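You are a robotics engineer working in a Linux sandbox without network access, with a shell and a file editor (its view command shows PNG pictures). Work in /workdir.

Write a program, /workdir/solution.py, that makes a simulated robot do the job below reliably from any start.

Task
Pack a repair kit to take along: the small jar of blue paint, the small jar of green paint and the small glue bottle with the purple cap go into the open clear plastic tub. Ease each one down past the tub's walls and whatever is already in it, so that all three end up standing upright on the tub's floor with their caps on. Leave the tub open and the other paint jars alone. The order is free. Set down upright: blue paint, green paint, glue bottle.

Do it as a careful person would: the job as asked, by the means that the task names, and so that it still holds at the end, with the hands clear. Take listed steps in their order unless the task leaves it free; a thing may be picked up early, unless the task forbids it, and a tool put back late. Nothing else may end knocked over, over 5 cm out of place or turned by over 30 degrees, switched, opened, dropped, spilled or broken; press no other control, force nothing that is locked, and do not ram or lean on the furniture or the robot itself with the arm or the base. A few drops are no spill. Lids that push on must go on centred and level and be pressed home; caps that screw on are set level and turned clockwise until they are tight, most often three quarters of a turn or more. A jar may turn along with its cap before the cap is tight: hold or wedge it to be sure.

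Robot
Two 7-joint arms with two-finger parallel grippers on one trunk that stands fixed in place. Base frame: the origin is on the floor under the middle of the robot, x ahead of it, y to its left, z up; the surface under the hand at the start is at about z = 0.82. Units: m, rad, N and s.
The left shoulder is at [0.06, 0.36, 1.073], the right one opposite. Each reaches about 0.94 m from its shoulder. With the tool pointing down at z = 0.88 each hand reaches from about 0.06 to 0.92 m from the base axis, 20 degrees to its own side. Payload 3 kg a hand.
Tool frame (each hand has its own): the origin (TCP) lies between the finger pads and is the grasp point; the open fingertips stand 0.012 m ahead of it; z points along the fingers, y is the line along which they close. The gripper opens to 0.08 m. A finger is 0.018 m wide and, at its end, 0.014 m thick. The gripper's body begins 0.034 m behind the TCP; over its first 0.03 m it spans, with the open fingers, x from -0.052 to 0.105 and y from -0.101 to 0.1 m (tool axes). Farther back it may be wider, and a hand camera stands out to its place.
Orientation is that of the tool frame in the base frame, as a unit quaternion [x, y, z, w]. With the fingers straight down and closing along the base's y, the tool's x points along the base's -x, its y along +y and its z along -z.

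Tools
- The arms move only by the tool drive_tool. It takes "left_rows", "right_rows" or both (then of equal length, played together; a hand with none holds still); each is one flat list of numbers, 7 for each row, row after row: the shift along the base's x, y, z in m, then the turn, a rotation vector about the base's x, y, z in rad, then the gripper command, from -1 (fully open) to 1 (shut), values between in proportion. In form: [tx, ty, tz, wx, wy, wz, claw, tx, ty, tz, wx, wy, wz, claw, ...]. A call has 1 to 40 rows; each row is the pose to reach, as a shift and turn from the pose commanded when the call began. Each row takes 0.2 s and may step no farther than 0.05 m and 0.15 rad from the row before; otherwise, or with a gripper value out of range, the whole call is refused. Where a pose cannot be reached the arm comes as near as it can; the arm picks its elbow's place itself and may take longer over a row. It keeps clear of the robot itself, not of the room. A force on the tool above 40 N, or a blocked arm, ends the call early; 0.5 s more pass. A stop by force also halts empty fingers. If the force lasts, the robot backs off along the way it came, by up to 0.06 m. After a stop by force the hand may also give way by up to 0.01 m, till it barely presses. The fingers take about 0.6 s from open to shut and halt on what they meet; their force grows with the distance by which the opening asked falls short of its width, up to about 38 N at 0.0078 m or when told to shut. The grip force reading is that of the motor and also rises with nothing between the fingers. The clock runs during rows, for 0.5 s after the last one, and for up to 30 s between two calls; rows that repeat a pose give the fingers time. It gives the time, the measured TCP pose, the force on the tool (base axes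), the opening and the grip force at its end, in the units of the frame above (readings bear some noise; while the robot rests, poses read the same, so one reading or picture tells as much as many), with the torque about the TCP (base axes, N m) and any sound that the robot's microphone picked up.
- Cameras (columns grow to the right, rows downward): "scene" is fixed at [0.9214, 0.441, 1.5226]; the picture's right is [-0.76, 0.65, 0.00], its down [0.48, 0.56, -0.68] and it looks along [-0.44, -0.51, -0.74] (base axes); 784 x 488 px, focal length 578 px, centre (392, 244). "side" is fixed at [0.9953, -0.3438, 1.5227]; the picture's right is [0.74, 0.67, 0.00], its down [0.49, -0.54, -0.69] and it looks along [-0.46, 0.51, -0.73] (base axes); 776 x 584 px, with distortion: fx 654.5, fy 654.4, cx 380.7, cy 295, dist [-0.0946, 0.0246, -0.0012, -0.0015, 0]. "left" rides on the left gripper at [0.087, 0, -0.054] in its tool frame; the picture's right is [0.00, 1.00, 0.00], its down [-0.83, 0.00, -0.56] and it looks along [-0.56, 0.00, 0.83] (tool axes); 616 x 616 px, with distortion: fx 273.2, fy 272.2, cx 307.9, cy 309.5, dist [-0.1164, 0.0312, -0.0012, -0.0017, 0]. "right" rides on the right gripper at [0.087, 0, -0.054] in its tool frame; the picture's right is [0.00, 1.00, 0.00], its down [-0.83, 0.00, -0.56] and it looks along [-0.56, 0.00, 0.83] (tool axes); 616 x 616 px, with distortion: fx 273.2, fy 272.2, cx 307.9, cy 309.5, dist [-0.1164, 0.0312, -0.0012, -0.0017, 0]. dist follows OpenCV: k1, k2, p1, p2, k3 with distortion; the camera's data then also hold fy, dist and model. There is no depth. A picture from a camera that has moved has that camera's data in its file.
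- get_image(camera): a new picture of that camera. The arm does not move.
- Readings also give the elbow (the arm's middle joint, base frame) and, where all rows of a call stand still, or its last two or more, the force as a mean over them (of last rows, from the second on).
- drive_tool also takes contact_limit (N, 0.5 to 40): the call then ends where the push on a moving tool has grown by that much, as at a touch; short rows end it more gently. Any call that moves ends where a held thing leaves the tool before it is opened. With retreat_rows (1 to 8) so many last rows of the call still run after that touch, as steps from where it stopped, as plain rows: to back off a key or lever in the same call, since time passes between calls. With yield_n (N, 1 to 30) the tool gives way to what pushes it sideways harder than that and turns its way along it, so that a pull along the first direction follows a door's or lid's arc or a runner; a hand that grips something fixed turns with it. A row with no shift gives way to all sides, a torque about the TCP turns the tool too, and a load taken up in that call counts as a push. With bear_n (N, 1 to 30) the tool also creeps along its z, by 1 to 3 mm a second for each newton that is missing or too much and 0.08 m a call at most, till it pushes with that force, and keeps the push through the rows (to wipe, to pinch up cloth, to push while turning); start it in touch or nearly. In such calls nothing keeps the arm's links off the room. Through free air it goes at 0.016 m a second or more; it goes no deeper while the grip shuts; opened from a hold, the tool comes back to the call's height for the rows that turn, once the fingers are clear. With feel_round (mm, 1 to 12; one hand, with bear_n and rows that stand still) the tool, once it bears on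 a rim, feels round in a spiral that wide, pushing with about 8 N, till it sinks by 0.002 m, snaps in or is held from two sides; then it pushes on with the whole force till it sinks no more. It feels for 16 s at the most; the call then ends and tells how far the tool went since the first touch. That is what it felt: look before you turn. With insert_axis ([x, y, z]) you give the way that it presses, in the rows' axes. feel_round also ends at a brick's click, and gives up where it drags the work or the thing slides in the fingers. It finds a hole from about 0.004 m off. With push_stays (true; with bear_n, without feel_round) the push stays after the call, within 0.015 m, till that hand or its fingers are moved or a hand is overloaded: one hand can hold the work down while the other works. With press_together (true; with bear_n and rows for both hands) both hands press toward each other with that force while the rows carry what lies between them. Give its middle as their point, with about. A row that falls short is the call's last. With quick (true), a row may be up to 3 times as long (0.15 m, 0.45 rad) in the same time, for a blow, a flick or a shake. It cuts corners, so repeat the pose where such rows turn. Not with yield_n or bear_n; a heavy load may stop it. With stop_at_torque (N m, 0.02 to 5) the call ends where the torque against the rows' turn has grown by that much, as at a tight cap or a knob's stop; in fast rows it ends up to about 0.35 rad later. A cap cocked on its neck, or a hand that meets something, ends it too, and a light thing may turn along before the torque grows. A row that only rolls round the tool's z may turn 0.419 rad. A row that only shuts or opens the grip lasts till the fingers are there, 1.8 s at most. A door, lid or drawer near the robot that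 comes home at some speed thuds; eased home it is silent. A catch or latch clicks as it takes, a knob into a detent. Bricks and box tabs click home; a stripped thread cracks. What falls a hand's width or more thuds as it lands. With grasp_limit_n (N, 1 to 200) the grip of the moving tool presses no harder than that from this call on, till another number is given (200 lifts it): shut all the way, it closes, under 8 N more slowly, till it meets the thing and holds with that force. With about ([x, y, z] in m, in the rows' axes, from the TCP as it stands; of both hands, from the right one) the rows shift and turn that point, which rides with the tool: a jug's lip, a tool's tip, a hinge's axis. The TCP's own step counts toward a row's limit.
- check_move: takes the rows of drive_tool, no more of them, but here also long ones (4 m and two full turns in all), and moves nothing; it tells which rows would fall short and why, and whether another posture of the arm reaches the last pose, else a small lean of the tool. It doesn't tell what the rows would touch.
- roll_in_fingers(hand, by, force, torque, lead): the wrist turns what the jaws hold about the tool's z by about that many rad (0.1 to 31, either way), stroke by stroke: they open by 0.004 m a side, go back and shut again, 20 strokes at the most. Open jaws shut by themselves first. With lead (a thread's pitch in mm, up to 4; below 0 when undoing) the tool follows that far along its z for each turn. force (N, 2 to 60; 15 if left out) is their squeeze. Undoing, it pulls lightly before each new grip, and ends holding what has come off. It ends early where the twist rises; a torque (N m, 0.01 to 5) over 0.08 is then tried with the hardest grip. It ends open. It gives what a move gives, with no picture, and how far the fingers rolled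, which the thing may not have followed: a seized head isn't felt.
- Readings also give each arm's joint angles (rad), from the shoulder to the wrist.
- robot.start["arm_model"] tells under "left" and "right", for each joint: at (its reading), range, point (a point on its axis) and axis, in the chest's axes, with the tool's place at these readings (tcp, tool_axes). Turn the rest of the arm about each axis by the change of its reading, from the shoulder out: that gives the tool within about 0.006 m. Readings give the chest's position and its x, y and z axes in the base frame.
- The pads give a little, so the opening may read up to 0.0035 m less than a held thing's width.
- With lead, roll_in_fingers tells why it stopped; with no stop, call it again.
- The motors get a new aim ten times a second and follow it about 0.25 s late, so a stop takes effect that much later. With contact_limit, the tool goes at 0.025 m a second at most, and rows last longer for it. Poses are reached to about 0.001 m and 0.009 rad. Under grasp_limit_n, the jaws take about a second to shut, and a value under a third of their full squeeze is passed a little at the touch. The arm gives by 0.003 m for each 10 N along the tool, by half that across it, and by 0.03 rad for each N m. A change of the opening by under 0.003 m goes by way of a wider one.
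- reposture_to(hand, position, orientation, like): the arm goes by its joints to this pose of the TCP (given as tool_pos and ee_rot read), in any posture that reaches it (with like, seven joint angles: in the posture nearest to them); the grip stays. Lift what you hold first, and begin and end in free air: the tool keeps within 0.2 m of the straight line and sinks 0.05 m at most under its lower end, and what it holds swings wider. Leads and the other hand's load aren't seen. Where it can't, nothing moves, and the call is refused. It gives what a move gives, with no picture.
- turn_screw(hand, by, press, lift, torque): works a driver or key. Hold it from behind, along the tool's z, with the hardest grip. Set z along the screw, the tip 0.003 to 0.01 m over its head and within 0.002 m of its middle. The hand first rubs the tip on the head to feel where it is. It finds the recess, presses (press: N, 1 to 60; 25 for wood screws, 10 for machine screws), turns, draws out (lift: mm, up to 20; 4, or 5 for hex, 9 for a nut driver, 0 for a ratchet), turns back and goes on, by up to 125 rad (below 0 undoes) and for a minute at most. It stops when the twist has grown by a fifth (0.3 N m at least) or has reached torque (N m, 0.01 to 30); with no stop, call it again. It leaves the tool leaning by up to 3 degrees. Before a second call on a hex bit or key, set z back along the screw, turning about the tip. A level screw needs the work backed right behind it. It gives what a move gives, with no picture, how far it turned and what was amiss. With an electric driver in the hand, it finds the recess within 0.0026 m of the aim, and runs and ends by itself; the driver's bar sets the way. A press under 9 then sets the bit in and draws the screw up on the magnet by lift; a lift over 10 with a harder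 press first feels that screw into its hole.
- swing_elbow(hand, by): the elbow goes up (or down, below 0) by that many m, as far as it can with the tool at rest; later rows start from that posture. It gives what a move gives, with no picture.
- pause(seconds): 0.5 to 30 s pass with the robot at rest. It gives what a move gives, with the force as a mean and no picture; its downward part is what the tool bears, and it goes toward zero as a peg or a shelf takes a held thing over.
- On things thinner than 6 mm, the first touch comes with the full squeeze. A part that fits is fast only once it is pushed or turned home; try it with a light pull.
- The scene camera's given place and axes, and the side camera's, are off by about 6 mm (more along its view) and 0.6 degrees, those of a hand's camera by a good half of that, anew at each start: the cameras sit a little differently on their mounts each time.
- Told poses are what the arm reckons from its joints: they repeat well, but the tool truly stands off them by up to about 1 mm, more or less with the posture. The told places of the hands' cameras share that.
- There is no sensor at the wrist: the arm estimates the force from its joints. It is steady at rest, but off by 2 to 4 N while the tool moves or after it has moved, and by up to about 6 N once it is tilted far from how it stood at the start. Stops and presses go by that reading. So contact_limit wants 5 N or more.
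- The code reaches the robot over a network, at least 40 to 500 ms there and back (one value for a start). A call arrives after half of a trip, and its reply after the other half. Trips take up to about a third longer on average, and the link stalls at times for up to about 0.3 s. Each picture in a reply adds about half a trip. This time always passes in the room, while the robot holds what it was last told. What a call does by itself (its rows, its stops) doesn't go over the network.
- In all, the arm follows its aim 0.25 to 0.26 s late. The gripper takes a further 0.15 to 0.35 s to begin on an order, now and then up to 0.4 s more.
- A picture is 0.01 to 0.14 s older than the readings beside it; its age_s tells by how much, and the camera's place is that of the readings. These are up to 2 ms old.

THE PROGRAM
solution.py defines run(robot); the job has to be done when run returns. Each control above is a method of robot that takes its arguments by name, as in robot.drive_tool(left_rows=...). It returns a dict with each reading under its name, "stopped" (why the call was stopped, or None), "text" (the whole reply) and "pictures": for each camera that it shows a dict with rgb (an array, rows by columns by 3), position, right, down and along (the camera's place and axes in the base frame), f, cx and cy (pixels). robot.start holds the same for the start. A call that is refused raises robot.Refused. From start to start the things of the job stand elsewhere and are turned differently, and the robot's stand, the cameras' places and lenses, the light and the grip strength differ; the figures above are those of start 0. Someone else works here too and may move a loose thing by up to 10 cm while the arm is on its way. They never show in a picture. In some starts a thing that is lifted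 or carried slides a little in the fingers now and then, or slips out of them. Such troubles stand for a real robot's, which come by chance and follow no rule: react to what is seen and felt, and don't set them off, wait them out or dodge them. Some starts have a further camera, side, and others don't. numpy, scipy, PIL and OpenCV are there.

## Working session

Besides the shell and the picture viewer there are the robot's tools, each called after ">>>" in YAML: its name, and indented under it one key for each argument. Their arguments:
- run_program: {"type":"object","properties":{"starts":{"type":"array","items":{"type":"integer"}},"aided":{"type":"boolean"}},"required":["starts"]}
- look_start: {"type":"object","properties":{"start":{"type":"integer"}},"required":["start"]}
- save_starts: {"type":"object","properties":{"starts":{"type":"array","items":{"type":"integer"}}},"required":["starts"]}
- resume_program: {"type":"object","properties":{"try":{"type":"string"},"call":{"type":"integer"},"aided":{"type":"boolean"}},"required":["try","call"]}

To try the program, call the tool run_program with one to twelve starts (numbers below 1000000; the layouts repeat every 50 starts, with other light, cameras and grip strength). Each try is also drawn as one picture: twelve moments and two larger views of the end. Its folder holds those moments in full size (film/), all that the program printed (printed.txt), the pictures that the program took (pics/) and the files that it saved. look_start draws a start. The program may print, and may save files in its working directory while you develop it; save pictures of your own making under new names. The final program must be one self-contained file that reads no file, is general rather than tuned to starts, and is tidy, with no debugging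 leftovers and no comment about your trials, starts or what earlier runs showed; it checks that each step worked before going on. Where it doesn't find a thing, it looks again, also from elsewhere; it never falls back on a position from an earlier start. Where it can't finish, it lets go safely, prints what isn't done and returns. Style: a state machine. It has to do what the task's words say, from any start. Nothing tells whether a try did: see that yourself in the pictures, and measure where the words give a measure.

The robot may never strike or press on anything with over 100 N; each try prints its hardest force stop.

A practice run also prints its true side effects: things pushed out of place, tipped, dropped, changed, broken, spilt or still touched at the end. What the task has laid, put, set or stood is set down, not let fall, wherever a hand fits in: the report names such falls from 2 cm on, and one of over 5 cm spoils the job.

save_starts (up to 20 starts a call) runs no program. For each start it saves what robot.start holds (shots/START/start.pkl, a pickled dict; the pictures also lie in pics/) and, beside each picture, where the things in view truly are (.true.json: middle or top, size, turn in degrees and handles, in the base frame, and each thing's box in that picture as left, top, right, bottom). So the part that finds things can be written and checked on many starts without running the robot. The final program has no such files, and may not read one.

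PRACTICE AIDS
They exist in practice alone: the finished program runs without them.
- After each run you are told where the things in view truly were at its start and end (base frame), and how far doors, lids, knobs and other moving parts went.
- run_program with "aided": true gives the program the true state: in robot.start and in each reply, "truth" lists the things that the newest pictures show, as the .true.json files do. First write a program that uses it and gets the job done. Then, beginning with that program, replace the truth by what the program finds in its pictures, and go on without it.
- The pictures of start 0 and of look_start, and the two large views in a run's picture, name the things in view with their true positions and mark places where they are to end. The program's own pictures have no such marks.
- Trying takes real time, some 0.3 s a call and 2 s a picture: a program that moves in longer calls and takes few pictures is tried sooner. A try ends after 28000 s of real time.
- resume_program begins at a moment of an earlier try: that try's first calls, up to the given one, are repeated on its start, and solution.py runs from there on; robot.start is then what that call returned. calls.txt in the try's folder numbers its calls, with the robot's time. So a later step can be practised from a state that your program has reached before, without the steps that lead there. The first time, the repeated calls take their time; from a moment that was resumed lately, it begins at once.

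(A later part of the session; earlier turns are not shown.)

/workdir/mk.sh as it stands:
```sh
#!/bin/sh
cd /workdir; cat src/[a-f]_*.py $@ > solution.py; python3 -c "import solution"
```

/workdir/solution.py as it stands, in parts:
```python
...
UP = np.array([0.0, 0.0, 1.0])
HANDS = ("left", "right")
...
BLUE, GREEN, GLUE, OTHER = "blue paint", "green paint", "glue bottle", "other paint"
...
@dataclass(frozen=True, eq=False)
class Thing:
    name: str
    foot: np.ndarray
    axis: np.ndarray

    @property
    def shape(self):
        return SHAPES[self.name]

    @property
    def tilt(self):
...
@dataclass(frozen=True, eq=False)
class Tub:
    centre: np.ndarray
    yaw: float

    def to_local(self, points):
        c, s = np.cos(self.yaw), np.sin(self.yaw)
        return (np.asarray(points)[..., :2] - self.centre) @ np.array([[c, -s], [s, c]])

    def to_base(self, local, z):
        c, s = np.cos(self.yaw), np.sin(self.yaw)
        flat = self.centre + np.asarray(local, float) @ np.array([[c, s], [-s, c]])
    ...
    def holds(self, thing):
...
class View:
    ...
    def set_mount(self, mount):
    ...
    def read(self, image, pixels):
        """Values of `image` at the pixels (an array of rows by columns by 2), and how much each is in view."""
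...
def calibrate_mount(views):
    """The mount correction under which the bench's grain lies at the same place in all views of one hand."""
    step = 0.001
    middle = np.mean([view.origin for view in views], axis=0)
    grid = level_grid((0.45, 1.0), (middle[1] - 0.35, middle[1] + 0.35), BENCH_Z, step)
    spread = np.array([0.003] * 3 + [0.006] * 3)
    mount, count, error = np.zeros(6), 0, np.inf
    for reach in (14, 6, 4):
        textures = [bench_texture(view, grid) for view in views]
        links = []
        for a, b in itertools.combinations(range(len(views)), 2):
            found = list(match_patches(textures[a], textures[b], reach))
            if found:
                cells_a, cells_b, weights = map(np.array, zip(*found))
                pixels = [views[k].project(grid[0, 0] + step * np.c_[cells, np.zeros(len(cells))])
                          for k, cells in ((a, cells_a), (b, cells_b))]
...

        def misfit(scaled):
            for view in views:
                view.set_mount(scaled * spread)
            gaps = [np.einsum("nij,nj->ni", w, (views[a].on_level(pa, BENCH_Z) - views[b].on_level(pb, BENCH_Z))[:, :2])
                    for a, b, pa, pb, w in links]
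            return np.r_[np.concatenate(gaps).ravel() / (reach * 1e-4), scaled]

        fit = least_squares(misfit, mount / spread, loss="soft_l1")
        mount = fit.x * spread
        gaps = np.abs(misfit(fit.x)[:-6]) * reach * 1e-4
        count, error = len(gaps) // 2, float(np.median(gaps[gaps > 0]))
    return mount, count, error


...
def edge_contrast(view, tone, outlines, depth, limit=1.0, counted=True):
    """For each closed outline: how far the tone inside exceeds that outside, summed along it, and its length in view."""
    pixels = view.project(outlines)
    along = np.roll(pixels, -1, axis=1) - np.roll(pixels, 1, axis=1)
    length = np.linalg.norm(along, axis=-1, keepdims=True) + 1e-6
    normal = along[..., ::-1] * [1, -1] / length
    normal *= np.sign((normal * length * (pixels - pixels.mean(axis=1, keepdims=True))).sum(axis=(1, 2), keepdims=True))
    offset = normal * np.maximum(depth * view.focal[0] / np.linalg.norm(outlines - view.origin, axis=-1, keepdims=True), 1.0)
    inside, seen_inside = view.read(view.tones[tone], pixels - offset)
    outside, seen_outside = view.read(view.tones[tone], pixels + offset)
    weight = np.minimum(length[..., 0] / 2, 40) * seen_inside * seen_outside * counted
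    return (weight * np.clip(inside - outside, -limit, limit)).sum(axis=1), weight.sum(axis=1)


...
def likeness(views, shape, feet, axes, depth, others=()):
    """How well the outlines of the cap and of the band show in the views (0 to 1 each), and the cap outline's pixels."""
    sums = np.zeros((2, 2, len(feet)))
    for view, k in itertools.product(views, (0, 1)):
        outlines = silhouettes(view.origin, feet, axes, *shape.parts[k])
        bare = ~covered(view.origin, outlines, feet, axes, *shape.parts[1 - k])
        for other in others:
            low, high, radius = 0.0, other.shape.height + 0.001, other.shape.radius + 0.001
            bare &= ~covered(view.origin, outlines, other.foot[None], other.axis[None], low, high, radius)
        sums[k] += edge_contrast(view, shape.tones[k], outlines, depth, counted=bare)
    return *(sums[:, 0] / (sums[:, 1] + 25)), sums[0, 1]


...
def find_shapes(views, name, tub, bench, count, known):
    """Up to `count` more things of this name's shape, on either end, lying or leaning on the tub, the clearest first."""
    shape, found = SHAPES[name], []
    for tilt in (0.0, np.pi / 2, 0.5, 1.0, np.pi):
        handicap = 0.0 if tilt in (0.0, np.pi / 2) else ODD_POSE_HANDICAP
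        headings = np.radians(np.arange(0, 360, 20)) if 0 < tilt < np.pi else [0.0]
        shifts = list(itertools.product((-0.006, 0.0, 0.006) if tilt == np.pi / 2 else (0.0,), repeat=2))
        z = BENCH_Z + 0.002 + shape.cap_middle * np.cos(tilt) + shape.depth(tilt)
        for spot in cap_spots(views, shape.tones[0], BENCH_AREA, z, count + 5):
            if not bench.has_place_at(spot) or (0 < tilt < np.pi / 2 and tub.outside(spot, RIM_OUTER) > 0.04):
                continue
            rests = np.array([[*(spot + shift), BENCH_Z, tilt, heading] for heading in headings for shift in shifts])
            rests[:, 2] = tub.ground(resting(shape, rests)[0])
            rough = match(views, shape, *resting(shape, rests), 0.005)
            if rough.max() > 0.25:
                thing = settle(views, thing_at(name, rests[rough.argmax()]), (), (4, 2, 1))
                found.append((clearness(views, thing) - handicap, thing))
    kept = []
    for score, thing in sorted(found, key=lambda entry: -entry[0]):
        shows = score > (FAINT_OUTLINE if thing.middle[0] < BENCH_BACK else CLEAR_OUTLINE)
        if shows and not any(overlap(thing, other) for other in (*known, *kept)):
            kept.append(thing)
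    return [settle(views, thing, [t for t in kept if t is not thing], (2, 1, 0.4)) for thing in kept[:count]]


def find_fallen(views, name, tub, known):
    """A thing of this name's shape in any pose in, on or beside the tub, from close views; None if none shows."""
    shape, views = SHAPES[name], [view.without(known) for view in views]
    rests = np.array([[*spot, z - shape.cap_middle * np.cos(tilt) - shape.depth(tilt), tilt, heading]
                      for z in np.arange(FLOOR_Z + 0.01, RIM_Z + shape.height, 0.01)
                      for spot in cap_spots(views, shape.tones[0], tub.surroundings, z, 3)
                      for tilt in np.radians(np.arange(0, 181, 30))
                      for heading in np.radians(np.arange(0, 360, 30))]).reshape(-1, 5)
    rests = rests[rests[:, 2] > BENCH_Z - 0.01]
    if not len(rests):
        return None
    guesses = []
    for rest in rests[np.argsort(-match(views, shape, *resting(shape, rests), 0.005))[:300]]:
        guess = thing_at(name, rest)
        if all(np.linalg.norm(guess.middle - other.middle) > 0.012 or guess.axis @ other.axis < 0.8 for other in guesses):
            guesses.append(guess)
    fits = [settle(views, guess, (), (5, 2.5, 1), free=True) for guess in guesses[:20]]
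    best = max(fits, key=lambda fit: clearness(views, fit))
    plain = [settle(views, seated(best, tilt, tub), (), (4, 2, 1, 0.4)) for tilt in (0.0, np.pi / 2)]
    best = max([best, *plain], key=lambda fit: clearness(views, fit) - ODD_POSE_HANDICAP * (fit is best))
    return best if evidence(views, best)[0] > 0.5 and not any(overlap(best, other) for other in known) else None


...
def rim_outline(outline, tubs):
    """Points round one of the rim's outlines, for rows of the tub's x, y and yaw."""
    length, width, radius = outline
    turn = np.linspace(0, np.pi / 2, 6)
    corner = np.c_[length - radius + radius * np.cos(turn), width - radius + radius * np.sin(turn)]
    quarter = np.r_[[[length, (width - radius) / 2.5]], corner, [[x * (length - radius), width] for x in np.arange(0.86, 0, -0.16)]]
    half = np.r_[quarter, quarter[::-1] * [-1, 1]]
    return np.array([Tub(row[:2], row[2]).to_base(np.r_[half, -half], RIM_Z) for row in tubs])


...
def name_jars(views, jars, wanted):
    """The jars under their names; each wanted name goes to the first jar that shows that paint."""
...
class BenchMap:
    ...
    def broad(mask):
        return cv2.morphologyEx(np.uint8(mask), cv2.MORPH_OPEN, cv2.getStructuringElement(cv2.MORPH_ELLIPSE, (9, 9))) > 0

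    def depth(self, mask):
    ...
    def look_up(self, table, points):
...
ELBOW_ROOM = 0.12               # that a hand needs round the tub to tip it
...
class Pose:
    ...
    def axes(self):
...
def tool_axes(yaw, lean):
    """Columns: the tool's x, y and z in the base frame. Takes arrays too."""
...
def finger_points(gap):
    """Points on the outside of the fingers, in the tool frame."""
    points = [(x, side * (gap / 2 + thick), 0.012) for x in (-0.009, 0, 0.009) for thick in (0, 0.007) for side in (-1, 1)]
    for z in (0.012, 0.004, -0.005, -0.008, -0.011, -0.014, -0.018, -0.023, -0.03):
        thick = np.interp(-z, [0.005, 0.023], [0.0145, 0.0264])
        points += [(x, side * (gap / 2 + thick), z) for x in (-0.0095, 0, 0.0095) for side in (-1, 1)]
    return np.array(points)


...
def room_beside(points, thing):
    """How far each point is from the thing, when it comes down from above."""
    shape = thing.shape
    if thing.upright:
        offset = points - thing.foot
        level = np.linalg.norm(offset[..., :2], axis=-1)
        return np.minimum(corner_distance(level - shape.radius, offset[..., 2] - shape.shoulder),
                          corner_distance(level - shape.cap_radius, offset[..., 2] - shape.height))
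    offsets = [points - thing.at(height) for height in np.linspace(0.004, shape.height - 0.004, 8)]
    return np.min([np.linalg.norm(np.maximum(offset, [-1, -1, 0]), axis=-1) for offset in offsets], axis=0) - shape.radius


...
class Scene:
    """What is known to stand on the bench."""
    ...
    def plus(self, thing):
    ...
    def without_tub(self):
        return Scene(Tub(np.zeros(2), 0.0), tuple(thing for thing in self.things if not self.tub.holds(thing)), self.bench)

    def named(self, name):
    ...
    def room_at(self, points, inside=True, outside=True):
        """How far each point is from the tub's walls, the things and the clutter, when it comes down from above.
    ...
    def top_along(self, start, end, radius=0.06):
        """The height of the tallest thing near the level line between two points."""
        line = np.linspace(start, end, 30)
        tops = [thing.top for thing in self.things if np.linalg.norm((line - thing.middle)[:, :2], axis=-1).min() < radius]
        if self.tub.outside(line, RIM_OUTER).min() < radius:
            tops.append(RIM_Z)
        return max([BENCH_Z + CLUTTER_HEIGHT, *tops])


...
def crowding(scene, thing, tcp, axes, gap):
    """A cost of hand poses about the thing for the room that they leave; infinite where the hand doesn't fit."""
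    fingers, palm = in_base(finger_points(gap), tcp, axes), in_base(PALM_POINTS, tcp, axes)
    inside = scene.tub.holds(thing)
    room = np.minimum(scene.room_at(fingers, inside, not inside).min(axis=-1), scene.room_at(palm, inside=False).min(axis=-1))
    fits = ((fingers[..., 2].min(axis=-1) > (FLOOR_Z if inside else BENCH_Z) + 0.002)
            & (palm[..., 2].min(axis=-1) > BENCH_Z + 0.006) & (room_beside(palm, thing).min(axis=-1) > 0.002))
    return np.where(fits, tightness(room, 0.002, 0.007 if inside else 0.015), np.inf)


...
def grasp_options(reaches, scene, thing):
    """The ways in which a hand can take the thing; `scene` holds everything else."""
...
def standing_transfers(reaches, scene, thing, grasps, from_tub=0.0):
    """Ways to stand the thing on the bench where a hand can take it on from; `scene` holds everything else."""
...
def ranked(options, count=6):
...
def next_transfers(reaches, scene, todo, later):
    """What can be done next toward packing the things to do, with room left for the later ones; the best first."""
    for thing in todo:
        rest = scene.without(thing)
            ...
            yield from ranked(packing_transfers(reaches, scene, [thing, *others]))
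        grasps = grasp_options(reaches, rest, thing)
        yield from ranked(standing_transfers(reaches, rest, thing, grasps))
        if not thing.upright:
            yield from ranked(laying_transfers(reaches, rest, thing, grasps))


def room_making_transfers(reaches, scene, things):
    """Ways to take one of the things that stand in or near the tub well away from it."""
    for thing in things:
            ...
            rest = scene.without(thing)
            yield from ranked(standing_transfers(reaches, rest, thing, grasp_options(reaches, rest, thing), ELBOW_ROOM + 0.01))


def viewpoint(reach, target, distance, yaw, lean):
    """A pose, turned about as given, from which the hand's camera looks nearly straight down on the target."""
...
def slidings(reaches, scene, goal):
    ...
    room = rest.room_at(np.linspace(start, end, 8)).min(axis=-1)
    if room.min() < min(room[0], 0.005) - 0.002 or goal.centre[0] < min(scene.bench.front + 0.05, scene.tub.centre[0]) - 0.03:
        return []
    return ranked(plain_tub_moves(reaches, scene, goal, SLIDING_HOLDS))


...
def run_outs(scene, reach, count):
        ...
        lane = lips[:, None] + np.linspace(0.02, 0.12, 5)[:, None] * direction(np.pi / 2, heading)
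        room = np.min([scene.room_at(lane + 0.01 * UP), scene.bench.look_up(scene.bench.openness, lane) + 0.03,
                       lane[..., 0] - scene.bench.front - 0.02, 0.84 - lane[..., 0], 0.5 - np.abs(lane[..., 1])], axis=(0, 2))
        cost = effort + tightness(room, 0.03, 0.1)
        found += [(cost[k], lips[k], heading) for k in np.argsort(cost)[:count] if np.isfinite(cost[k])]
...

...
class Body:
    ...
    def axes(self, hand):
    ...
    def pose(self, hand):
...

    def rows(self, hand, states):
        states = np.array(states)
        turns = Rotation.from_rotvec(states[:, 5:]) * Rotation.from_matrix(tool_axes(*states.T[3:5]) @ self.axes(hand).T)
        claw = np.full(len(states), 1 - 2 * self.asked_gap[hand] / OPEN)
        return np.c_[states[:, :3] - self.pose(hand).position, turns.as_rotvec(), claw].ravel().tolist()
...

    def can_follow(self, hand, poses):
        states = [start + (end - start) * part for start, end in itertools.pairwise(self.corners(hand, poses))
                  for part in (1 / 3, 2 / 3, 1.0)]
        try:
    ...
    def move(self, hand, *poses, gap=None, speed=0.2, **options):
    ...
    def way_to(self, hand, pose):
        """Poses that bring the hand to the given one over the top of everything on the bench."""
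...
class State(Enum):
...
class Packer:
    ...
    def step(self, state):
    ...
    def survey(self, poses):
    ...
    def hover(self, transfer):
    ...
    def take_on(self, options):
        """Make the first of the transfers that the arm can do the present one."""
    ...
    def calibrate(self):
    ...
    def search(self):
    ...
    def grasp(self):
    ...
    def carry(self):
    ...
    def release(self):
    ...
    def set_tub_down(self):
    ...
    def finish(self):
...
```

```bash
cd /workdir && cat src/f_job.py
```

```text
# ---------------------------------------------------------------- the job

# Poses of the left hand (x, y, z, yaw and lean in degrees) for pictures of the bench; the right hand mirrors them.
CALIBRATION_POSES = ((0.62, 0.20, 1.08, 0, 0), (0.70, 0.20, 1.02, -60, 0), (0.74, 0.20, 0.98, 0, -15),
                     (0.70, 0.22, 1.03, 60, 0), (0.64, 0.20, 0.97, 10, 0))
SEARCH_POSES = (((0.70, 0.30, 1.06, 0, 0), (0.73, 0.17, 1.05, -35, 0)),
                ((0.66, 0.40, 1.12, 20, 0), (0.72, 0.16, 1.10, -70, 0), (0.60, 0.18, 1.04, 0, 0)),
                ((0.74, 0.36, 1.02, -20, 0), (0.78, 0.22, 1.03, 0, 10), (0.66, 0.16, 1.00, -50, 0)))
LOOK_ROUND_SPOTS = ((-0.05, -0.03), (-0.05, 0.03), (0.05, 0.03), (0.05, -0.03))
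SURE_SURVEYS = 3
MOST_SURVEYS = 4
MOST_SEARCHES = 30
MOST_PLANS = 50
MOST_RESCUES = 25
MOST_TUB_MOVES = 10
MOST_SHAKES = 6
CLEAR_RIM = 0.5
ROCKING = 0.15
WALL_GAPS = (0.002, 0.011)      # what the fingers read with the tub's wall between them


class State(Enum):
    CALIBRATE = auto()
    SEARCH = auto()
    LOOK_ROUND = auto()
    INSPECT = auto()
    PLAN = auto()
    RESCUE = auto()
    APPROACH = auto()
    GRASP = auto()
    CARRY = auto()
    AIM = auto()
    FOLLOW_TUB = auto()
    LOWER = auto()
    PUT_ASIDE = auto()
    RELEASE = auto()
    WITHDRAW = auto()
    SHAKE_OFF = auto()
    BACK_OFF = auto()
    TAKE_TUB = auto()
    MOVE_TUB = auto()
    SET_TUB_DOWN = auto()
    LEAVE_TUB = auto()
    FINISH = auto()
    END = auto()


class Packer:
    """The state machine: each state is a method that does one step, checks it and names the next state."""

    def __init__(self, robot):
        self.body = Body(robot)
        self.scene = None
        self.transfer = None
        self.tub_move = None
        self.home = None            # where the tub stood before a hand first moved it
        self.holding = False
        self.set_down = set()       # names of the things that a hand has set down in the tub
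        self.failed = []            # grasps that came to nothing
        self.surveys = 0            # since a thing was last picked up
        self.searches = self.plans = self.rescues = self.tub_moves = self.setbacks = 0

    def run(self):
        state = State.CALIBRATE
        while state is not State.END:
            state = self.step(state)

    def step(self, state):
        try:
            return getattr(self, state.name.lower())()
        except self.body.robot.Refused as refusal:
            print(f"The robot refused a call: {refusal}")
            if self.holding and state is not State.PUT_ASIDE:
                return State.PUT_ASIDE
            return State.END if state is State.FINISH else State.FINISH

    # ---- knowing the scene

    def survey(self, poses):
        views = {hand: [] for hand in HANDS}
        self.body.asked_gap = {hand: OPEN for hand in HANDS}
        for x, y, z, yaw, lean in poses:
            spots = {hand: Pose(np.array([x, y * side, z]), np.radians(yaw * side), np.radians(lean))
                     for hand, side in SIDE.items()}
            self.body.move_hands({hand: self.body.way_to(hand, spot) for hand, spot in spots.items()})
            for hand in HANDS:
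                views[hand].append(self.body.look(hand))
        return views

    def take_stock(self, views):
        """Find the tub and the things anew."""
        self.surveys += 1
        tub = find_tub(views)
        if tub is None:
            return State.SEARCH if self.surveys < MOST_SURVEYS else State.FINISH
        expected = self.scene.with_tub_at(tub).things if self.scene else ()
        fits = [refit(views, thing, expected)[0] for thing in expected if thing.name in KIT]
        sure = [fit for fit in fits if fit]
        bench = BenchMap(views, tub, self.scene and self.scene.bench)
        self.scene = Scene(tub, (*sure, *find_things(views, tub, bench, sure)), bench)
        bench.account_for(self.scene.things)
        return State.LOOK_ROUND if self.scene.missing else State.INSPECT

    @property
    def sure(self):
        """Whether the scene has been surveyed so often that one picture doesn't overrule it."""
        return self.surveys >= SURE_SURVEYS

    def confirm(self, view, around, needed=None):
        """Fit the things around a place to a new picture; False if one has gone, or another has come."""
        def shown(thing, pixels, radius):
            return pixels > 60 and view.faces(thing.middle) and np.linalg.norm((thing.middle - around)[:2]) < radius

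        tub, things = self.scene.tub, []
        for thing in self.scene.things:
            fit, pixels = refit([view], thing, self.scene.things)
            things.append(fit if thing is needed or shown(thing, pixels, 0.14) else thing)
        if None in things:
            return False
        for thing in find_things([view], tub, self.scene.bench, things):
            cap, _, pixels = evidence([view], thing, things)
            if cap > 0.65 and shown(thing, pixels, 0.08):
                return False
        self.scene = replace(self.scene, things=tuple(things))
        return True

    def tub_moved(self, view):
        """Whether the picture shows that the tub has left its place, or that it has come from there into view."""
        tub = self.scene.tub
        here, pixels = rim_evidence([view], settle_tub([view], tub, (1, 0.4)))
        found = find_tub([view], tub.surroundings)
        if found is not None and found.offset_from(tub) > 0.015:
            if rim_evidence([view], found)[0] > max(here + 0.1, CLEAR_RIM):
                return True
        return pixels > 250 and here < 0.2

    def sorted_things(self):
        """What has been set down in the tub, what has come into it otherwise, and what is yet to go in."""
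        scene = self.scene
        inside = [thing for thing in scene.things if scene.tub.holds(thing) and (scene.missing or thing.name in KIT)]
        packed = [thing for thing in inside if thing.name in self.set_down]
        todo = [thing for thing in map(scene.named, KIT) if thing and thing not in inside]
        return packed, [thing for thing in inside if thing not in packed], todo

    def free_eye(self, target):
        """The hand that is to look down on the target, with its fingers opening and the other hand out of the way."""
        costs = {hand: viewpoint(self.body.reach[hand], target, 0.19, self.body.pose(hand).yaw, 0.0)[0] for hand in HANDS}
        hand = self.hand if self.transfer and np.isfinite(costs[self.hand]) else min(costs, key=costs.get)
        self.body.park(*(other for other in HANDS if other != hand))
        self.body.asked_gap[hand] = OPEN
        return hand

    def look_down(self, hand, target, distance, turn=0.0):
        here = self.body.pose(hand)
        _, pose = viewpoint(self.body.reach[hand], target, distance, here.yaw + turn, here.lean)
        self.body.move(hand, *self.body.way_to(hand, pose), speed=0.15)
        return self.look(hand)

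    def look(self, hand):
        view = self.body.look(hand)
        return view.without([self.held_thing()], self.transfer.slack) if self.holding else view

    # ---- the thing in the hand

    @property
    def hand(self):
        return self.transfer.grasp.hand

    def held_thing(self):
        pose, grasp = self.body.pose(self.hand), self.transfer.grasp
        return Thing(self.transfer.thing.name, pose.position + pose.axes @ grasp.foot, pose.axes @ grasp.axis)

    def still_held(self):
        self.holding = self.body.gap(self.hand) > 2 * self.transfer.thing.shape.cap_radius - 0.006
        return self.holding

    def carry_height(self, transfer, start):
        """The TCP's height at which the thing clears everything on its way, even if it slides in the fingers."""
        grasp, place = transfer.grasp, transfer.place
        hang = max(grasp.pose.position[2] - transfer.thing.foot[2], place.position[2] - transfer.goal.foot[2], 0.02)
        if not transfer.thing.upright:
            hang = max(hang + 0.015, 0.04)
        return self.scene.top_along(start.position, place.position) + hang + transfer.slack + 0.01

    def hover(self, transfer):
        thing, pose = transfer.thing, transfer.grasp.pose
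        return pose.at_height(max(thing.top + 0.035, pose.position[2] + 0.04))

    def ready_for(self, hand, poses):
        """Take the other hand out of the way; True if the arm can follow the poses from here, or else from its rest."""
        for resting_hands in ([other for other in HANDS if other != hand or self.body.awkward(other)], HANDS):
            self.body.park(*resting_hands)
            if self.body.can_follow(hand, [*self.body.way_to(hand, poses[0]), *poses[1:]]):
                return True
        return False

    def take_on(self, options):
        """Make the first of the transfers that the arm can do the present one."""
        for transfer in options:
            pick, place = transfer.grasp.pose, transfer.place
            z = self.carry_height(transfer, pick)
            if any(transfer.grasp.resembles(grasp) for grasp in self.failed):
                continue
            if self.ready_for(transfer.grasp.hand, [pick, pick.at_height(z), place.at_height(z), place]):
                self.transfer, self.setbacks = transfer, 0
                return True
        return False

    def take_on_tub(self, options):
        """Make the first of the tub's moves that the arm can do the present one."""
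        for move in options if self.tub_moves < MOST_TUB_MOVES else ():
            if self.ready_for(move.hand, [move.pick, *move.route[:-2], move.place]):
                self.tub_move, self.transfer, self.home = move, None, self.home or self.scene.tub
                self.tub_moves += 1
                return True
        return False

    def retarget(self, goals):
        """Choose among the goals a new one for the thing in the hand; False if none can be reached."""
        thing, grasp = self.transfer.thing, self.transfer.grasp
        options = [option for goal in goals for option in transfers(self.body.reach, self.scene, thing, [grasp], goal)]
        for option in sorted(options, key=lambda option: option.cost)[:6]:
            z = self.carry_height(option, self.body.pose(self.hand))
            if self.body.can_follow(self.hand, [option.place.at_height(z), option.place]):
                self.transfer = option
                return True
        return False

    # ---- states

    def calibrate(self):
        views = self.survey(CALIBRATION_POSES)
        for hand in HANDS:
            self.body.mount[hand] = calibrate_mount(views[hand])[0]
        return self.take_stock(views["left"] + views["right"])

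    def search(self):
        self.searches += 1
        if self.searches > MOST_SEARCHES:
            return State.FINISH
        views = self.survey(SEARCH_POSES[self.surveys % len(SEARCH_POSES)])
        self.transfer = None
        return self.take_stock(views["left"] + views["right"])

    def look_round(self):
        """Look closely into and round the tub for what is missing; search on from elsewhere if it isn't there."""
        tub = self.scene.tub
        hand = self.free_eye(tub.middle)
        views = [self.look_down(hand, tub.to_base(corner, RIM_Z), 0.19) for corner in LOOK_ROUND_SPOTS]
        for name in reversed(self.scene.missing):
            thing = find_fallen(views, name, tub, self.scene.things)
            if thing is not None:
                self.scene = self.scene.plus(thing if name == GLUE else name_jars(views, [thing], self.scene.missing)[0])
        self.scene.bench.account_for(self.scene.things)
        return State.SEARCH if self.scene.missing and self.surveys < MOST_SURVEYS else State.INSPECT

    def inspect(self):
        """Look down into the tub: where exactly it stands, and whether all in it stands where it should."""
        target = self.scene.tub.middle
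        view = self.look_down(self.free_eye(target), target, 0.19)
        tub = settle_tub([view], self.scene.tub)
        if rim_evidence([view], tub)[0] > CLEAR_RIM and tub.offset_from(self.scene.tub) < 0.01:
            self.scene = replace(self.scene, tub=tub)
            if self.confirm(view, target):
                return State.PLAN
        return State.PLAN if self.sure else State.SEARCH

    def plan(self):
        """Choose what comes next: what has fallen into the tub, the tub's way back to its place, or the next thing."""
        reaches, scene = self.body.reach, self.scene
        self.set_down &= {thing.name for thing in scene.things if thing.upright and scene.tub.holds(thing)}
        self.plans += 1
        _, fallen, todo = self.sorted_things()
        if self.plans > MOST_PLANS:
            return State.FINISH
        if fallen and self.rescues < MOST_RESCUES:
            return State.RESCUE
        strayed = self.home and scene.tub.strays_from(self.home)
        if strayed and all(thing.upright for thing in todo) and self.take_on_tub(slidings(reaches, scene, self.home)):
            return State.TAKE_TUB
        if self.take_on(next_transfers(reaches, scene, todo, [])):
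            return State.APPROACH
        if self.failed and todo:
            self.failed.clear()
            return State.SEARCH
        if self.take_on_tub(clearings(reaches, scene, todo)):
            return State.TAKE_TUB
        return State.SEARCH if scene.missing and self.surveys < MOST_SURVEYS else State.FINISH

    def rescue(self):
        """Get at what has fallen into the tub: pick it up, else take its neighbours out, else tip it out."""
        self.rescues += 1
        reaches, scene = self.body.reach, self.scene
        packed, fallen, todo = self.sorted_things()
        if self.take_on(next_transfers(reaches, scene, fallen, todo)) or self.take_on(room_making_transfers(reaches, scene, packed)):
            return State.APPROACH
        if self.take_on_tub(tippings(reaches, scene, self.home or scene.tub)):
            return State.TAKE_TUB
        if self.take_on(room_making_transfers(reaches, scene, todo)):
            return State.APPROACH
        if self.failed:
            self.failed.clear()
            return State.SEARCH
        self.rescues = MOST_RESCUES
        return State.PLAN

    def approach(self):
        """Come over the thing and make sure that it, and all around it, is still there."""
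        transfer, thing = self.transfer, self.transfer.thing
        if not self.body.move(self.hand, *self.body.way_to(self.hand, self.hover(transfer)), gap=transfer.grasp.opening):
            return State.BACK_OFF
        index = self.scene.things.index(thing)
        if not (self.confirm(self.look(self.hand), thing.middle, thing) or self.sure):
            return State.BACK_OFF
        seen, grasp = self.scene.things[index], transfer.grasp
        if seen.axis @ thing.axis < 0:
            return State.PLAN
        turn = 0.0 if thing.upright else wrapped(seen.heading - thing.heading)
        pose = replace(grasp.pose, yaw=grasp.pose.yaw + turn)
        grasp = replace(grasp, pose=replace(pose, position=seen.foot - pose.axes @ grasp.foot))
        self.transfer = replace(transfer, thing=seen, grasp=grasp)
        return State.GRASP

    def grasp(self):
        grasp = self.transfer.grasp
        if not self.body.move(self.hand, self.hover(self.transfer), grasp.pose, speed=0.05, contact_limit=8):
            return State.BACK_OFF
        gap = self.body.grip(self.hand, *np.arange(grasp.opening - 0.005, grasp.width - 0.008, -0.005), SHUT)
        if not -0.004 < gap - grasp.width < 0.003:
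            self.body.grip(self.hand, grasp.opening)
            return State.BACK_OFF
        self.holding, self.surveys = True, 0
        self.scene = self.scene.without(self.transfer.thing)
        self.set_down.discard(self.transfer.thing.name)
        return State.CARRY

    def carry(self):
        here, place = self.body.pose(self.hand), self.transfer.place
        z = self.carry_height(self.transfer, here)
        for pose, speed in ((here.at_height(max(z, here.position[2])), 0.08), (place.at_height(z), 0.15)):
            arrived = self.body.move(self.hand, pose, speed=speed)
            if not self.still_held():
                return State.BACK_OFF
            if not arrived:
                return State.PUT_ASIDE
        return State.AIM

    def aim(self):
        """A last look from over the goal, for things that have been moved meanwhile."""
        view = self.look(self.hand)
        if self.scene.tub.holds(self.transfer.goal) and self.tub_moved(view):
            return State.FOLLOW_TUB
        return State.LOWER

    def follow_tub(self):
        """Find the tub and what is in it again, with the thing in the hand."""
        self.setbacks += 1
        if self.setbacks > 3:
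            return State.PUT_ASIDE
        old = self.scene.tub
        views = [self.look_down(self.hand, old.middle, 0.28, turn) for turn in (0.5, -0.5)]
        tub = find_tub(views)
        if tub is not None:
            views.append(self.look_down(self.hand, tub.middle, 0.19))
            tub = settle_tub(views[-1:], tub)
        if not self.still_held():
            return State.BACK_OFF
        if tub is None:
            return State.PUT_ASIDE
        self.scene = self.scene.with_tub_at(tub)
        goals = [Thing(self.transfer.thing.name, tub.to_base(slot, FLOOR_Z), UP) for slot in SLOTS]
        return State.CARRY if self.confirm(views[-1], goals[1].foot) and self.retarget(goals) else State.PUT_ASIDE

    def lower(self):
        """Ease the thing down until it stands: at the planned height, or higher if it has slid in the fingers."""
        hand, place, above = self.hand, self.transfer.place, self.body.pose(self.hand)
        free = self.body.move(hand, place.moved((self.transfer.slack + 0.004) * UP), speed=0.05, contact_limit=8)
        for _ in range(5 if free else 0):
            before = self.body.pose(hand).position[2]
            self.body.move(hand, place.moved(-0.003 * UP), speed=0.012, contact_limit=6)
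            z = self.body.pose(hand).position[2]
            if not self.still_held():
                break
            if z < place.position[2] + 0.002 or before - z < 0.0015:
                if z < place.position[2] + self.transfer.slack:
                    return State.RELEASE
                break
        if not self.still_held():
            return State.BACK_OFF
        self.body.move(hand, above, speed=0.06)
        return State.FOLLOW_TUB if self.scene.tub.holds(self.transfer.goal) else State.PUT_ASIDE

    def put_aside(self):
        """Stand the thing in the hand on a free part of the bench, or else put it back."""
        self.setbacks += 1
        self.failed.append(self.transfer.grasp)
        thing, missed, here = self.transfer.thing, self.transfer.goal, self.body.pose(self.hand)
        goals = [Thing(thing.name, spot, UP) for spot in free_spots(self.scene, here.position, 12)
                 if np.linalg.norm(spot - missed.foot) > 0.05]
        if (self.setbacks < 6 and self.retarget(goals)) or (self.setbacks < 7 and self.retarget([thing])):
            return State.CARRY
        self.body.move(self.hand, here.at_height(BENCH_Z + 0.02), speed=0.02, contact_limit=6)
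        return State.RELEASE

    def release(self):
        self.body.grip(self.hand, self.transfer.release_gap)
        self.holding, self.setbacks = False, 0
        return State.WITHDRAW

    def withdraw(self):
        """Lift the open hand off the thing, and see that the thing stays behind and stands as it should."""
        hand, goal, low = self.hand, self.transfer.goal, self.body.pose(self.hand)
        before = self.look(hand)
        self.body.move(hand, low.moved(0.015 * UP), speed=0.05)
        if came_along(before, self.look(hand), goal) and self.setbacks < MOST_SHAKES:
            self.body.move(hand, low, speed=0.05, contact_limit=8)
            return State.SHAKE_OFF
        self.body.move(hand, low.moved(0.04 * UP), speed=0.08)
        self.scene = self.scene.plus(goal)
        if self.scene.tub.holds(goal):
            self.set_down.add(goal.name)
            return State.INSPECT
        self.body.asked_gap[hand] = OPEN
        return State.PLAN if self.confirm(self.look_down(hand, goal.middle, 0.2), goal.middle, goal) else State.SEARCH

    def shake_off(self):
        """Free a thing that clings to a pad: press it on its support, harder each time; rock and twist the open hand."""
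        self.setbacks += 1
        low = self.body.pose(self.hand)
        pressed, most = low.moved(-(0.004 + 0.002 * self.setbacks) * UP), max(abs(low.lean), ROCKING)
        rocked = [replace(pressed, lean=np.clip(low.lean + turn, -most, most)) for turn in (ROCKING, -ROCKING)]
        twisted = [replace(pressed, yaw=low.yaw + turn) for turn in (ROCKING, -ROCKING)]
        for swings in (rocked, twisted):
            self.body.move(self.hand, pressed, *swings, pressed, low, speed=0.1)
        return State.WITHDRAW

    def back_off(self):
        """Take the empty hand straight up, and let whatever it has lost come to rest."""
        self.holding = False
        self.failed.append(self.transfer.grasp)
        here = self.body.pose(self.hand)
        self.body.move(self.hand, here.at_height(max(here.position[2], TRAVEL_Z)), speed=0.08)
        return State.SEARCH

    def take_tub(self):
        """Grip the tub by its wall."""
        hand, pick = self.tub_move.hand, self.tub_move.pick
        if (self.body.move(hand, *self.body.way_to(hand, pick.moved(0.06 * UP)), gap=TUB_OPENING)
                and self.body.move(hand, pick, speed=0.05, contact_limit=8)
                and WALL_GAPS[0] < self.body.grip(hand, 0.015, 0.01, 0.005, SHUT) < WALL_GAPS[1]):
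            return State.MOVE_TUB
        return State.LEAVE_TUB

    def move_tub(self):
        """Take the tub along its route; if the arm can't follow that, straight to over its place."""
        hand, route = self.tub_move.hand, self.tub_move.route
        if not self.body.move(hand, *route, speed=0.05) and self.body.gap(hand) > WALL_GAPS[0]:
            here = self.body.pose(hand)
            self.body.move(hand, here.at_height(max(here.position[2], route[-1].position[2])), route[-1], speed=0.05)
        return State.SET_TUB_DOWN if self.body.gap(hand) > WALL_GAPS[0] else State.LEAVE_TUB

    def set_tub_down(self):
        self.body.move(self.tub_move.hand, self.tub_move.place.moved(-0.001 * UP), speed=0.04, contact_limit=6)
        return State.LEAVE_TUB

    def leave_tub(self):
        """Let go and lift the hand off the tub; the search then shows how it stands."""
        hand = self.tub_move.hand
        self.body.grip(hand, TUB_OPENING)
        here = self.body.pose(hand)
        self.body.move(hand, here.at_height(max(here.position[2], TRAVEL_Z)), speed=0.06)
        self.surveys = 0
        return State.SEARCH

    def finish(self):
        self.body.park(*HANDS)
        undone = [name for name in KIT if name not in self.set_down]
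        print("Not set down upright in the tub: " + ", ".join(undone) if undone else "All three stand in the tub.")
        return State.END


def run(robot):
    Packer(robot).run()
```

```bash
cd /workdir && cat > tidy.py <<'EOF'
import re
def sub(path, old, new):
    s = open(path).read()
    assert s.count(old) == 1, (path, old, s.count(old))
    open(path, "w").write(s.replace(old, new))

A, B, C, D, E, F = ("src/" + n + ".py" for n in "a_head b_camera c_sight d_plan e_body f_job".split())

sub(A, "class Thing:\n", 'class Thing:\n    """A jar or the bottle: the middle of its foot, and the direction from there to its cap."""\n')
sub(A, "class Tub:\n", 'class Tub:\n    """The tub: its middle on the bench, and the direction of its long side."""\n')

sub(B, "    mount, count, error = np.zeros(6), 0, np.inf\n", "    mount = np.zeros(6)\n")
sub(B, """        fit = least_squares(misfit, mount / spread, loss="soft_l1")
        mount = fit.x * spread
        gaps = np.abs(misfit(fit.x)[:-6]) * reach * 1e-4
        count, error = len(gaps) // 2, float(np.median(gaps[gaps > 0]))
    return mount, count, error
""", """        mount = least_squares(misfit, mount / spread, loss="soft_l1").x * spread
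        for view in views:
            view.set_mount(mount)
    return mount
""")
sub(B, '''    """The mount correction under which the bench's grain lies at the same place in all views of one hand."""''',
 '''    """Give the views of one hand the mount correction under which the bench's grain agrees in them, and return it."""''')

sub(C, '''"""For each closed outline: how far the tone inside exceeds that outside, summed along it, and its length in view."""''',
       '''"""For each closed outline: the tone inside less that outside, summed along it, and its length in view."""''')
sub(C, """    offset = normal * np.maximum(depth * view.focal[0] / np.linalg.norm(outlines - view.origin, axis=-1, keepdims=True), 1.0)
""", """    distance = np.linalg.norm(outlines - view.origin, axis=-1, keepdims=True)
    offset = normal * np.maximum(depth * view.focal[0] / distance, 1.0)
""")
sub(C, '''"""How well the outlines of the cap and of the band show in the views (0 to 1 each), and the cap outline's pixels."""''',
       '''"""How well the outlines of the cap and of the band show (0 to 1 each), and the pixels of the cap's outline."""''')
sub(C, '''"""Up to `count` more things of this name's shape, on either end, lying or leaning on the tub, the clearest first."""''',
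       '''"""Up to `count` more things of this name's shape, on either end, lying or leaning; the clearest first."""''')
sub(C, """        if all(np.linalg.norm(guess.middle - other.middle) > 0.012 or guess.axis @ other.axis < 0.8 for other in guesses):
""", """        if all(np.linalg.norm(guess.middle - other.middle) > 0.012 or guess.axis @ other.axis < 0.8
               for other in guesses):
""")
sub(C, """    quarter = np.r_[[[length, (width - radius) / 2.5]], corner, [[x * (length - radius), width] for x in np.arange(0.86, 0, -0.16)]]
""", """    side = [[x * (length - radius), width] for x in np.arange(0.86, 0, -0.16)]
    quarter = np.r_[[[length, (width - radius) / 2.5]], corner, side]
""")
sub(C, """        return cv2.morphologyEx(np.uint8(mask), cv2.MORPH_OPEN, cv2.getStructuringElement(cv2.MORPH_ELLIPSE, (9, 9))) > 0
""", """        disc = cv2.getStructuringElement(cv2.MORPH_ELLIPSE, (9, 9))
        return cv2.morphologyEx(np.uint8(mask), cv2.MORPH_OPEN, disc) > 0
""")

sub(D, """    points = [(x, side * (gap / 2 + thick), 0.012) for x in (-0.009, 0, 0.009) for thick in (0, 0.007) for side in (-1, 1)]
""", """    points = [(x, side * (gap / 2 + thick), 0.012)
              for x in (-0.009, 0, 0.009) for thick in (0, 0.007) for side in (-1, 1)]
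""")
sub(D, """    return np.min([np.linalg.norm(np.maximum(offset, [-1, -1, 0]), axis=-1) for offset in offsets], axis=0) - shape.radius
""", """    return np.linalg.norm(np.maximum(offsets, [-1, -1, 0]), axis=-1).min(axis=0) - shape.radius
""")
sub(D, """        return Scene(Tub(np.zeros(2), 0.0), tuple(thing for thing in self.things if not self.tub.holds(thing)), self.bench)
""", """        outside = tuple(thing for thing in self.things if not self.tub.holds(thing))
        return Scene(Tub(np.zeros(2), 0.0), outside, self.bench)
""")
sub(D, """        tops = [thing.top for thing in self.things if np.linalg.norm((line - thing.middle)[:, :2], axis=-1).min() < radius]
""", """        tops = [thing.top for thing in self.things
                if np.linalg.norm((line - thing.middle)[:, :2], axis=-1).min() < radius]
""")
sub(D, """    room = np.minimum(scene.room_at(fingers, inside, not inside).min(axis=-1), scene.room_at(palm, inside=False).min(axis=-1))
""", """    room = np.minimum(scene.room_at(fingers, inside, not inside).min(axis=-1),
                      scene.room_at(palm, inside=False).min(axis=-1))
""")
sub(D, """            yield from ranked(standing_transfers(reaches, rest, thing, grasp_options(reaches, rest, thing), ELBOW_ROOM + 0.01))
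""", """            grasps = grasp_options(reaches, rest, thing)
            yield from ranked(standing_transfers(reaches, rest, thing, grasps, ELBOW_ROOM + 0.01))
""")
sub(D, """    if room.min() < min(room[0], 0.005) - 0.002 or goal.centre[0] < min(scene.bench.front + 0.05, scene.tub.centre[0]) - 0.03:
""", """    near_edge = goal.centre[0] < min(scene.bench.front + 0.05, scene.tub.centre[0]) - 0.03
    if near_edge or room.min() < min(room[0], 0.005) - 0.002:
""")
sub(D, """        room = np.min([scene.room_at(lane + 0.01 * UP), scene.bench.look_up(scene.bench.openness, lane) + 0.03,
                       lane[..., 0] - scene.bench.front - 0.02, 0.84 - lane[..., 0], 0.5 - np.abs(lane[..., 1])], axis=(0, 2))
""", """        x, y = lane[..., 0], lane[..., 1]
        room = np.min([scene.room_at(lane + 0.01 * UP), scene.bench.look_up(scene.bench.openness, lane) + 0.03,
                       x - scene.bench.front - 0.02, 0.84 - x, 0.5 - np.abs(y)], axis=(0, 2))
""")

sub(E, """        turns = Rotation.from_rotvec(states[:, 5:]) * Rotation.from_matrix(tool_axes(*states.T[3:5]) @ self.axes(hand).T)
""", """        plain_turns = Rotation.from_matrix(tool_axes(*states.T[3:5]) @ self.axes(hand).T)
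        turns = Rotation.from_rotvec(states[:, 5:]) * plain_turns
""")
sub(E, """    def rows(self, hand, states):
""", '''    def rows(self, hand, states):
        """The states as the flat list of shifts, turns and gripper commands that the robot takes."""
''')
sub(E, """    def can_follow(self, hand, poses):
""", '''    def can_follow(self, hand, poses):
        """Whether the arm, from its present posture, reaches all along the way through the poses."""
''')

sub(F, "class State(Enum):\n", 'class State(Enum):\n    """Each state is carried out by the method of `Packer` that has its name."""\n')
sub(F, """    def step(self, state):
""", '''    def step(self, state):
        """Carry out one state; after a refused call, put down what is held and finish."""
''')
sub(F, """    def survey(self, poses):
""", '''    def survey(self, poses):
        """Each hand's views from the poses."""
''')
sub(F, """        costs = {hand: viewpoint(self.body.reach[hand], target, 0.19, self.body.pose(hand).yaw, 0.0)[0] for hand in HANDS}
""", """        costs = {hand: viewpoint(self.body.reach[hand], target, 0.19, self.body.pose(hand).yaw, 0.0)[0]
                 for hand in HANDS}
""")
sub(F, """    def calibrate(self):
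""", '''    def calibrate(self):
        """Find how the hand cameras sit on their mounts, and take stock from the same pictures."""
''')
sub(F, "calibrate_mount(views[hand])[0]", "calibrate_mount(views[hand])")
sub(F, """    def search(self):
""", '''    def search(self):
        """Look at the bench again, from other places each time."""
''')
sub(F, """                self.scene = self.scene.plus(thing if name == GLUE else name_jars(views, [thing], self.scene.missing)[0])
""", """                named = thing if name == GLUE else name_jars(views, [thing], self.scene.missing)[0]
                self.scene = self.scene.plus(named)
""")
sub(F, """        if self.take_on(next_transfers(reaches, scene, fallen, todo)) or self.take_on(room_making_transfers(reaches, scene, packed)):
            return State.APPROACH
""", """        if (self.take_on(next_transfers(reaches, scene, fallen, todo))
                or self.take_on(room_making_transfers(reaches, scene, packed))):
            return State.APPROACH
""")
sub(F, """        if not self.body.move(self.hand, *self.body.way_to(self.hand, self.hover(transfer)), gap=transfer.grasp.opening):
""", """        way = self.body.way_to(self.hand, self.hover(transfer))
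        if not self.body.move(self.hand, *way, gap=transfer.grasp.opening):
""")
sub(F, """    def grasp(self):
""", '''    def grasp(self):
        """Come down round the thing, shut the fingers gently, and see that they hold something of its width."""
''')
sub(F, """    def carry(self):
""", '''    def carry(self):
        """Lift the thing and bring it over its goal; the fingers tell after each leg whether it's still there."""
''')
sub(F, '''"""Free a thing that clings to a pad: press it on its support, harder each time; rock and twist the open hand."""''',
       '''"""Free a thing that clings to a pad: press it down, harder each time, and rock and twist the open hand."""''')
sub(F, """    def release(self):
""", '''    def release(self):
        """Open the fingers just far enough to clear the thing."""
''')
sub(F, """    def set_tub_down(self):
""", '''    def set_tub_down(self):
        """Lower the tub until it stands."""
''')
sub(F, """    def finish(self):
""", '''    def finish(self):
        """Take the hands clear, and tell what isn't done."""
''')
EOF
diff -r src old/src_v8 && python3 tidy.py && ./mk.sh && awk 'length>120 {print FILENAME": "FNR": "length}' src/*.py; grep -n "calibrate_mount" *.py | grep -v "^solution\|^tidy"; wc -l solution.py; python3 -m pyflakes solution.py 2>&1 | head
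```

```text
data.py:8:        M={h:calibrate_mount([View(s[1],None,hand_mask(s[1]['rgb'].shape,.08)) for s in S if s[0]==h and s[3]=='cal']) for h in HANDS}
t_cal.py:18:        t=time.time();m,n,e=calibrate_mount(V)
1863 solution.py
python3.13: No module named pyflakes
```

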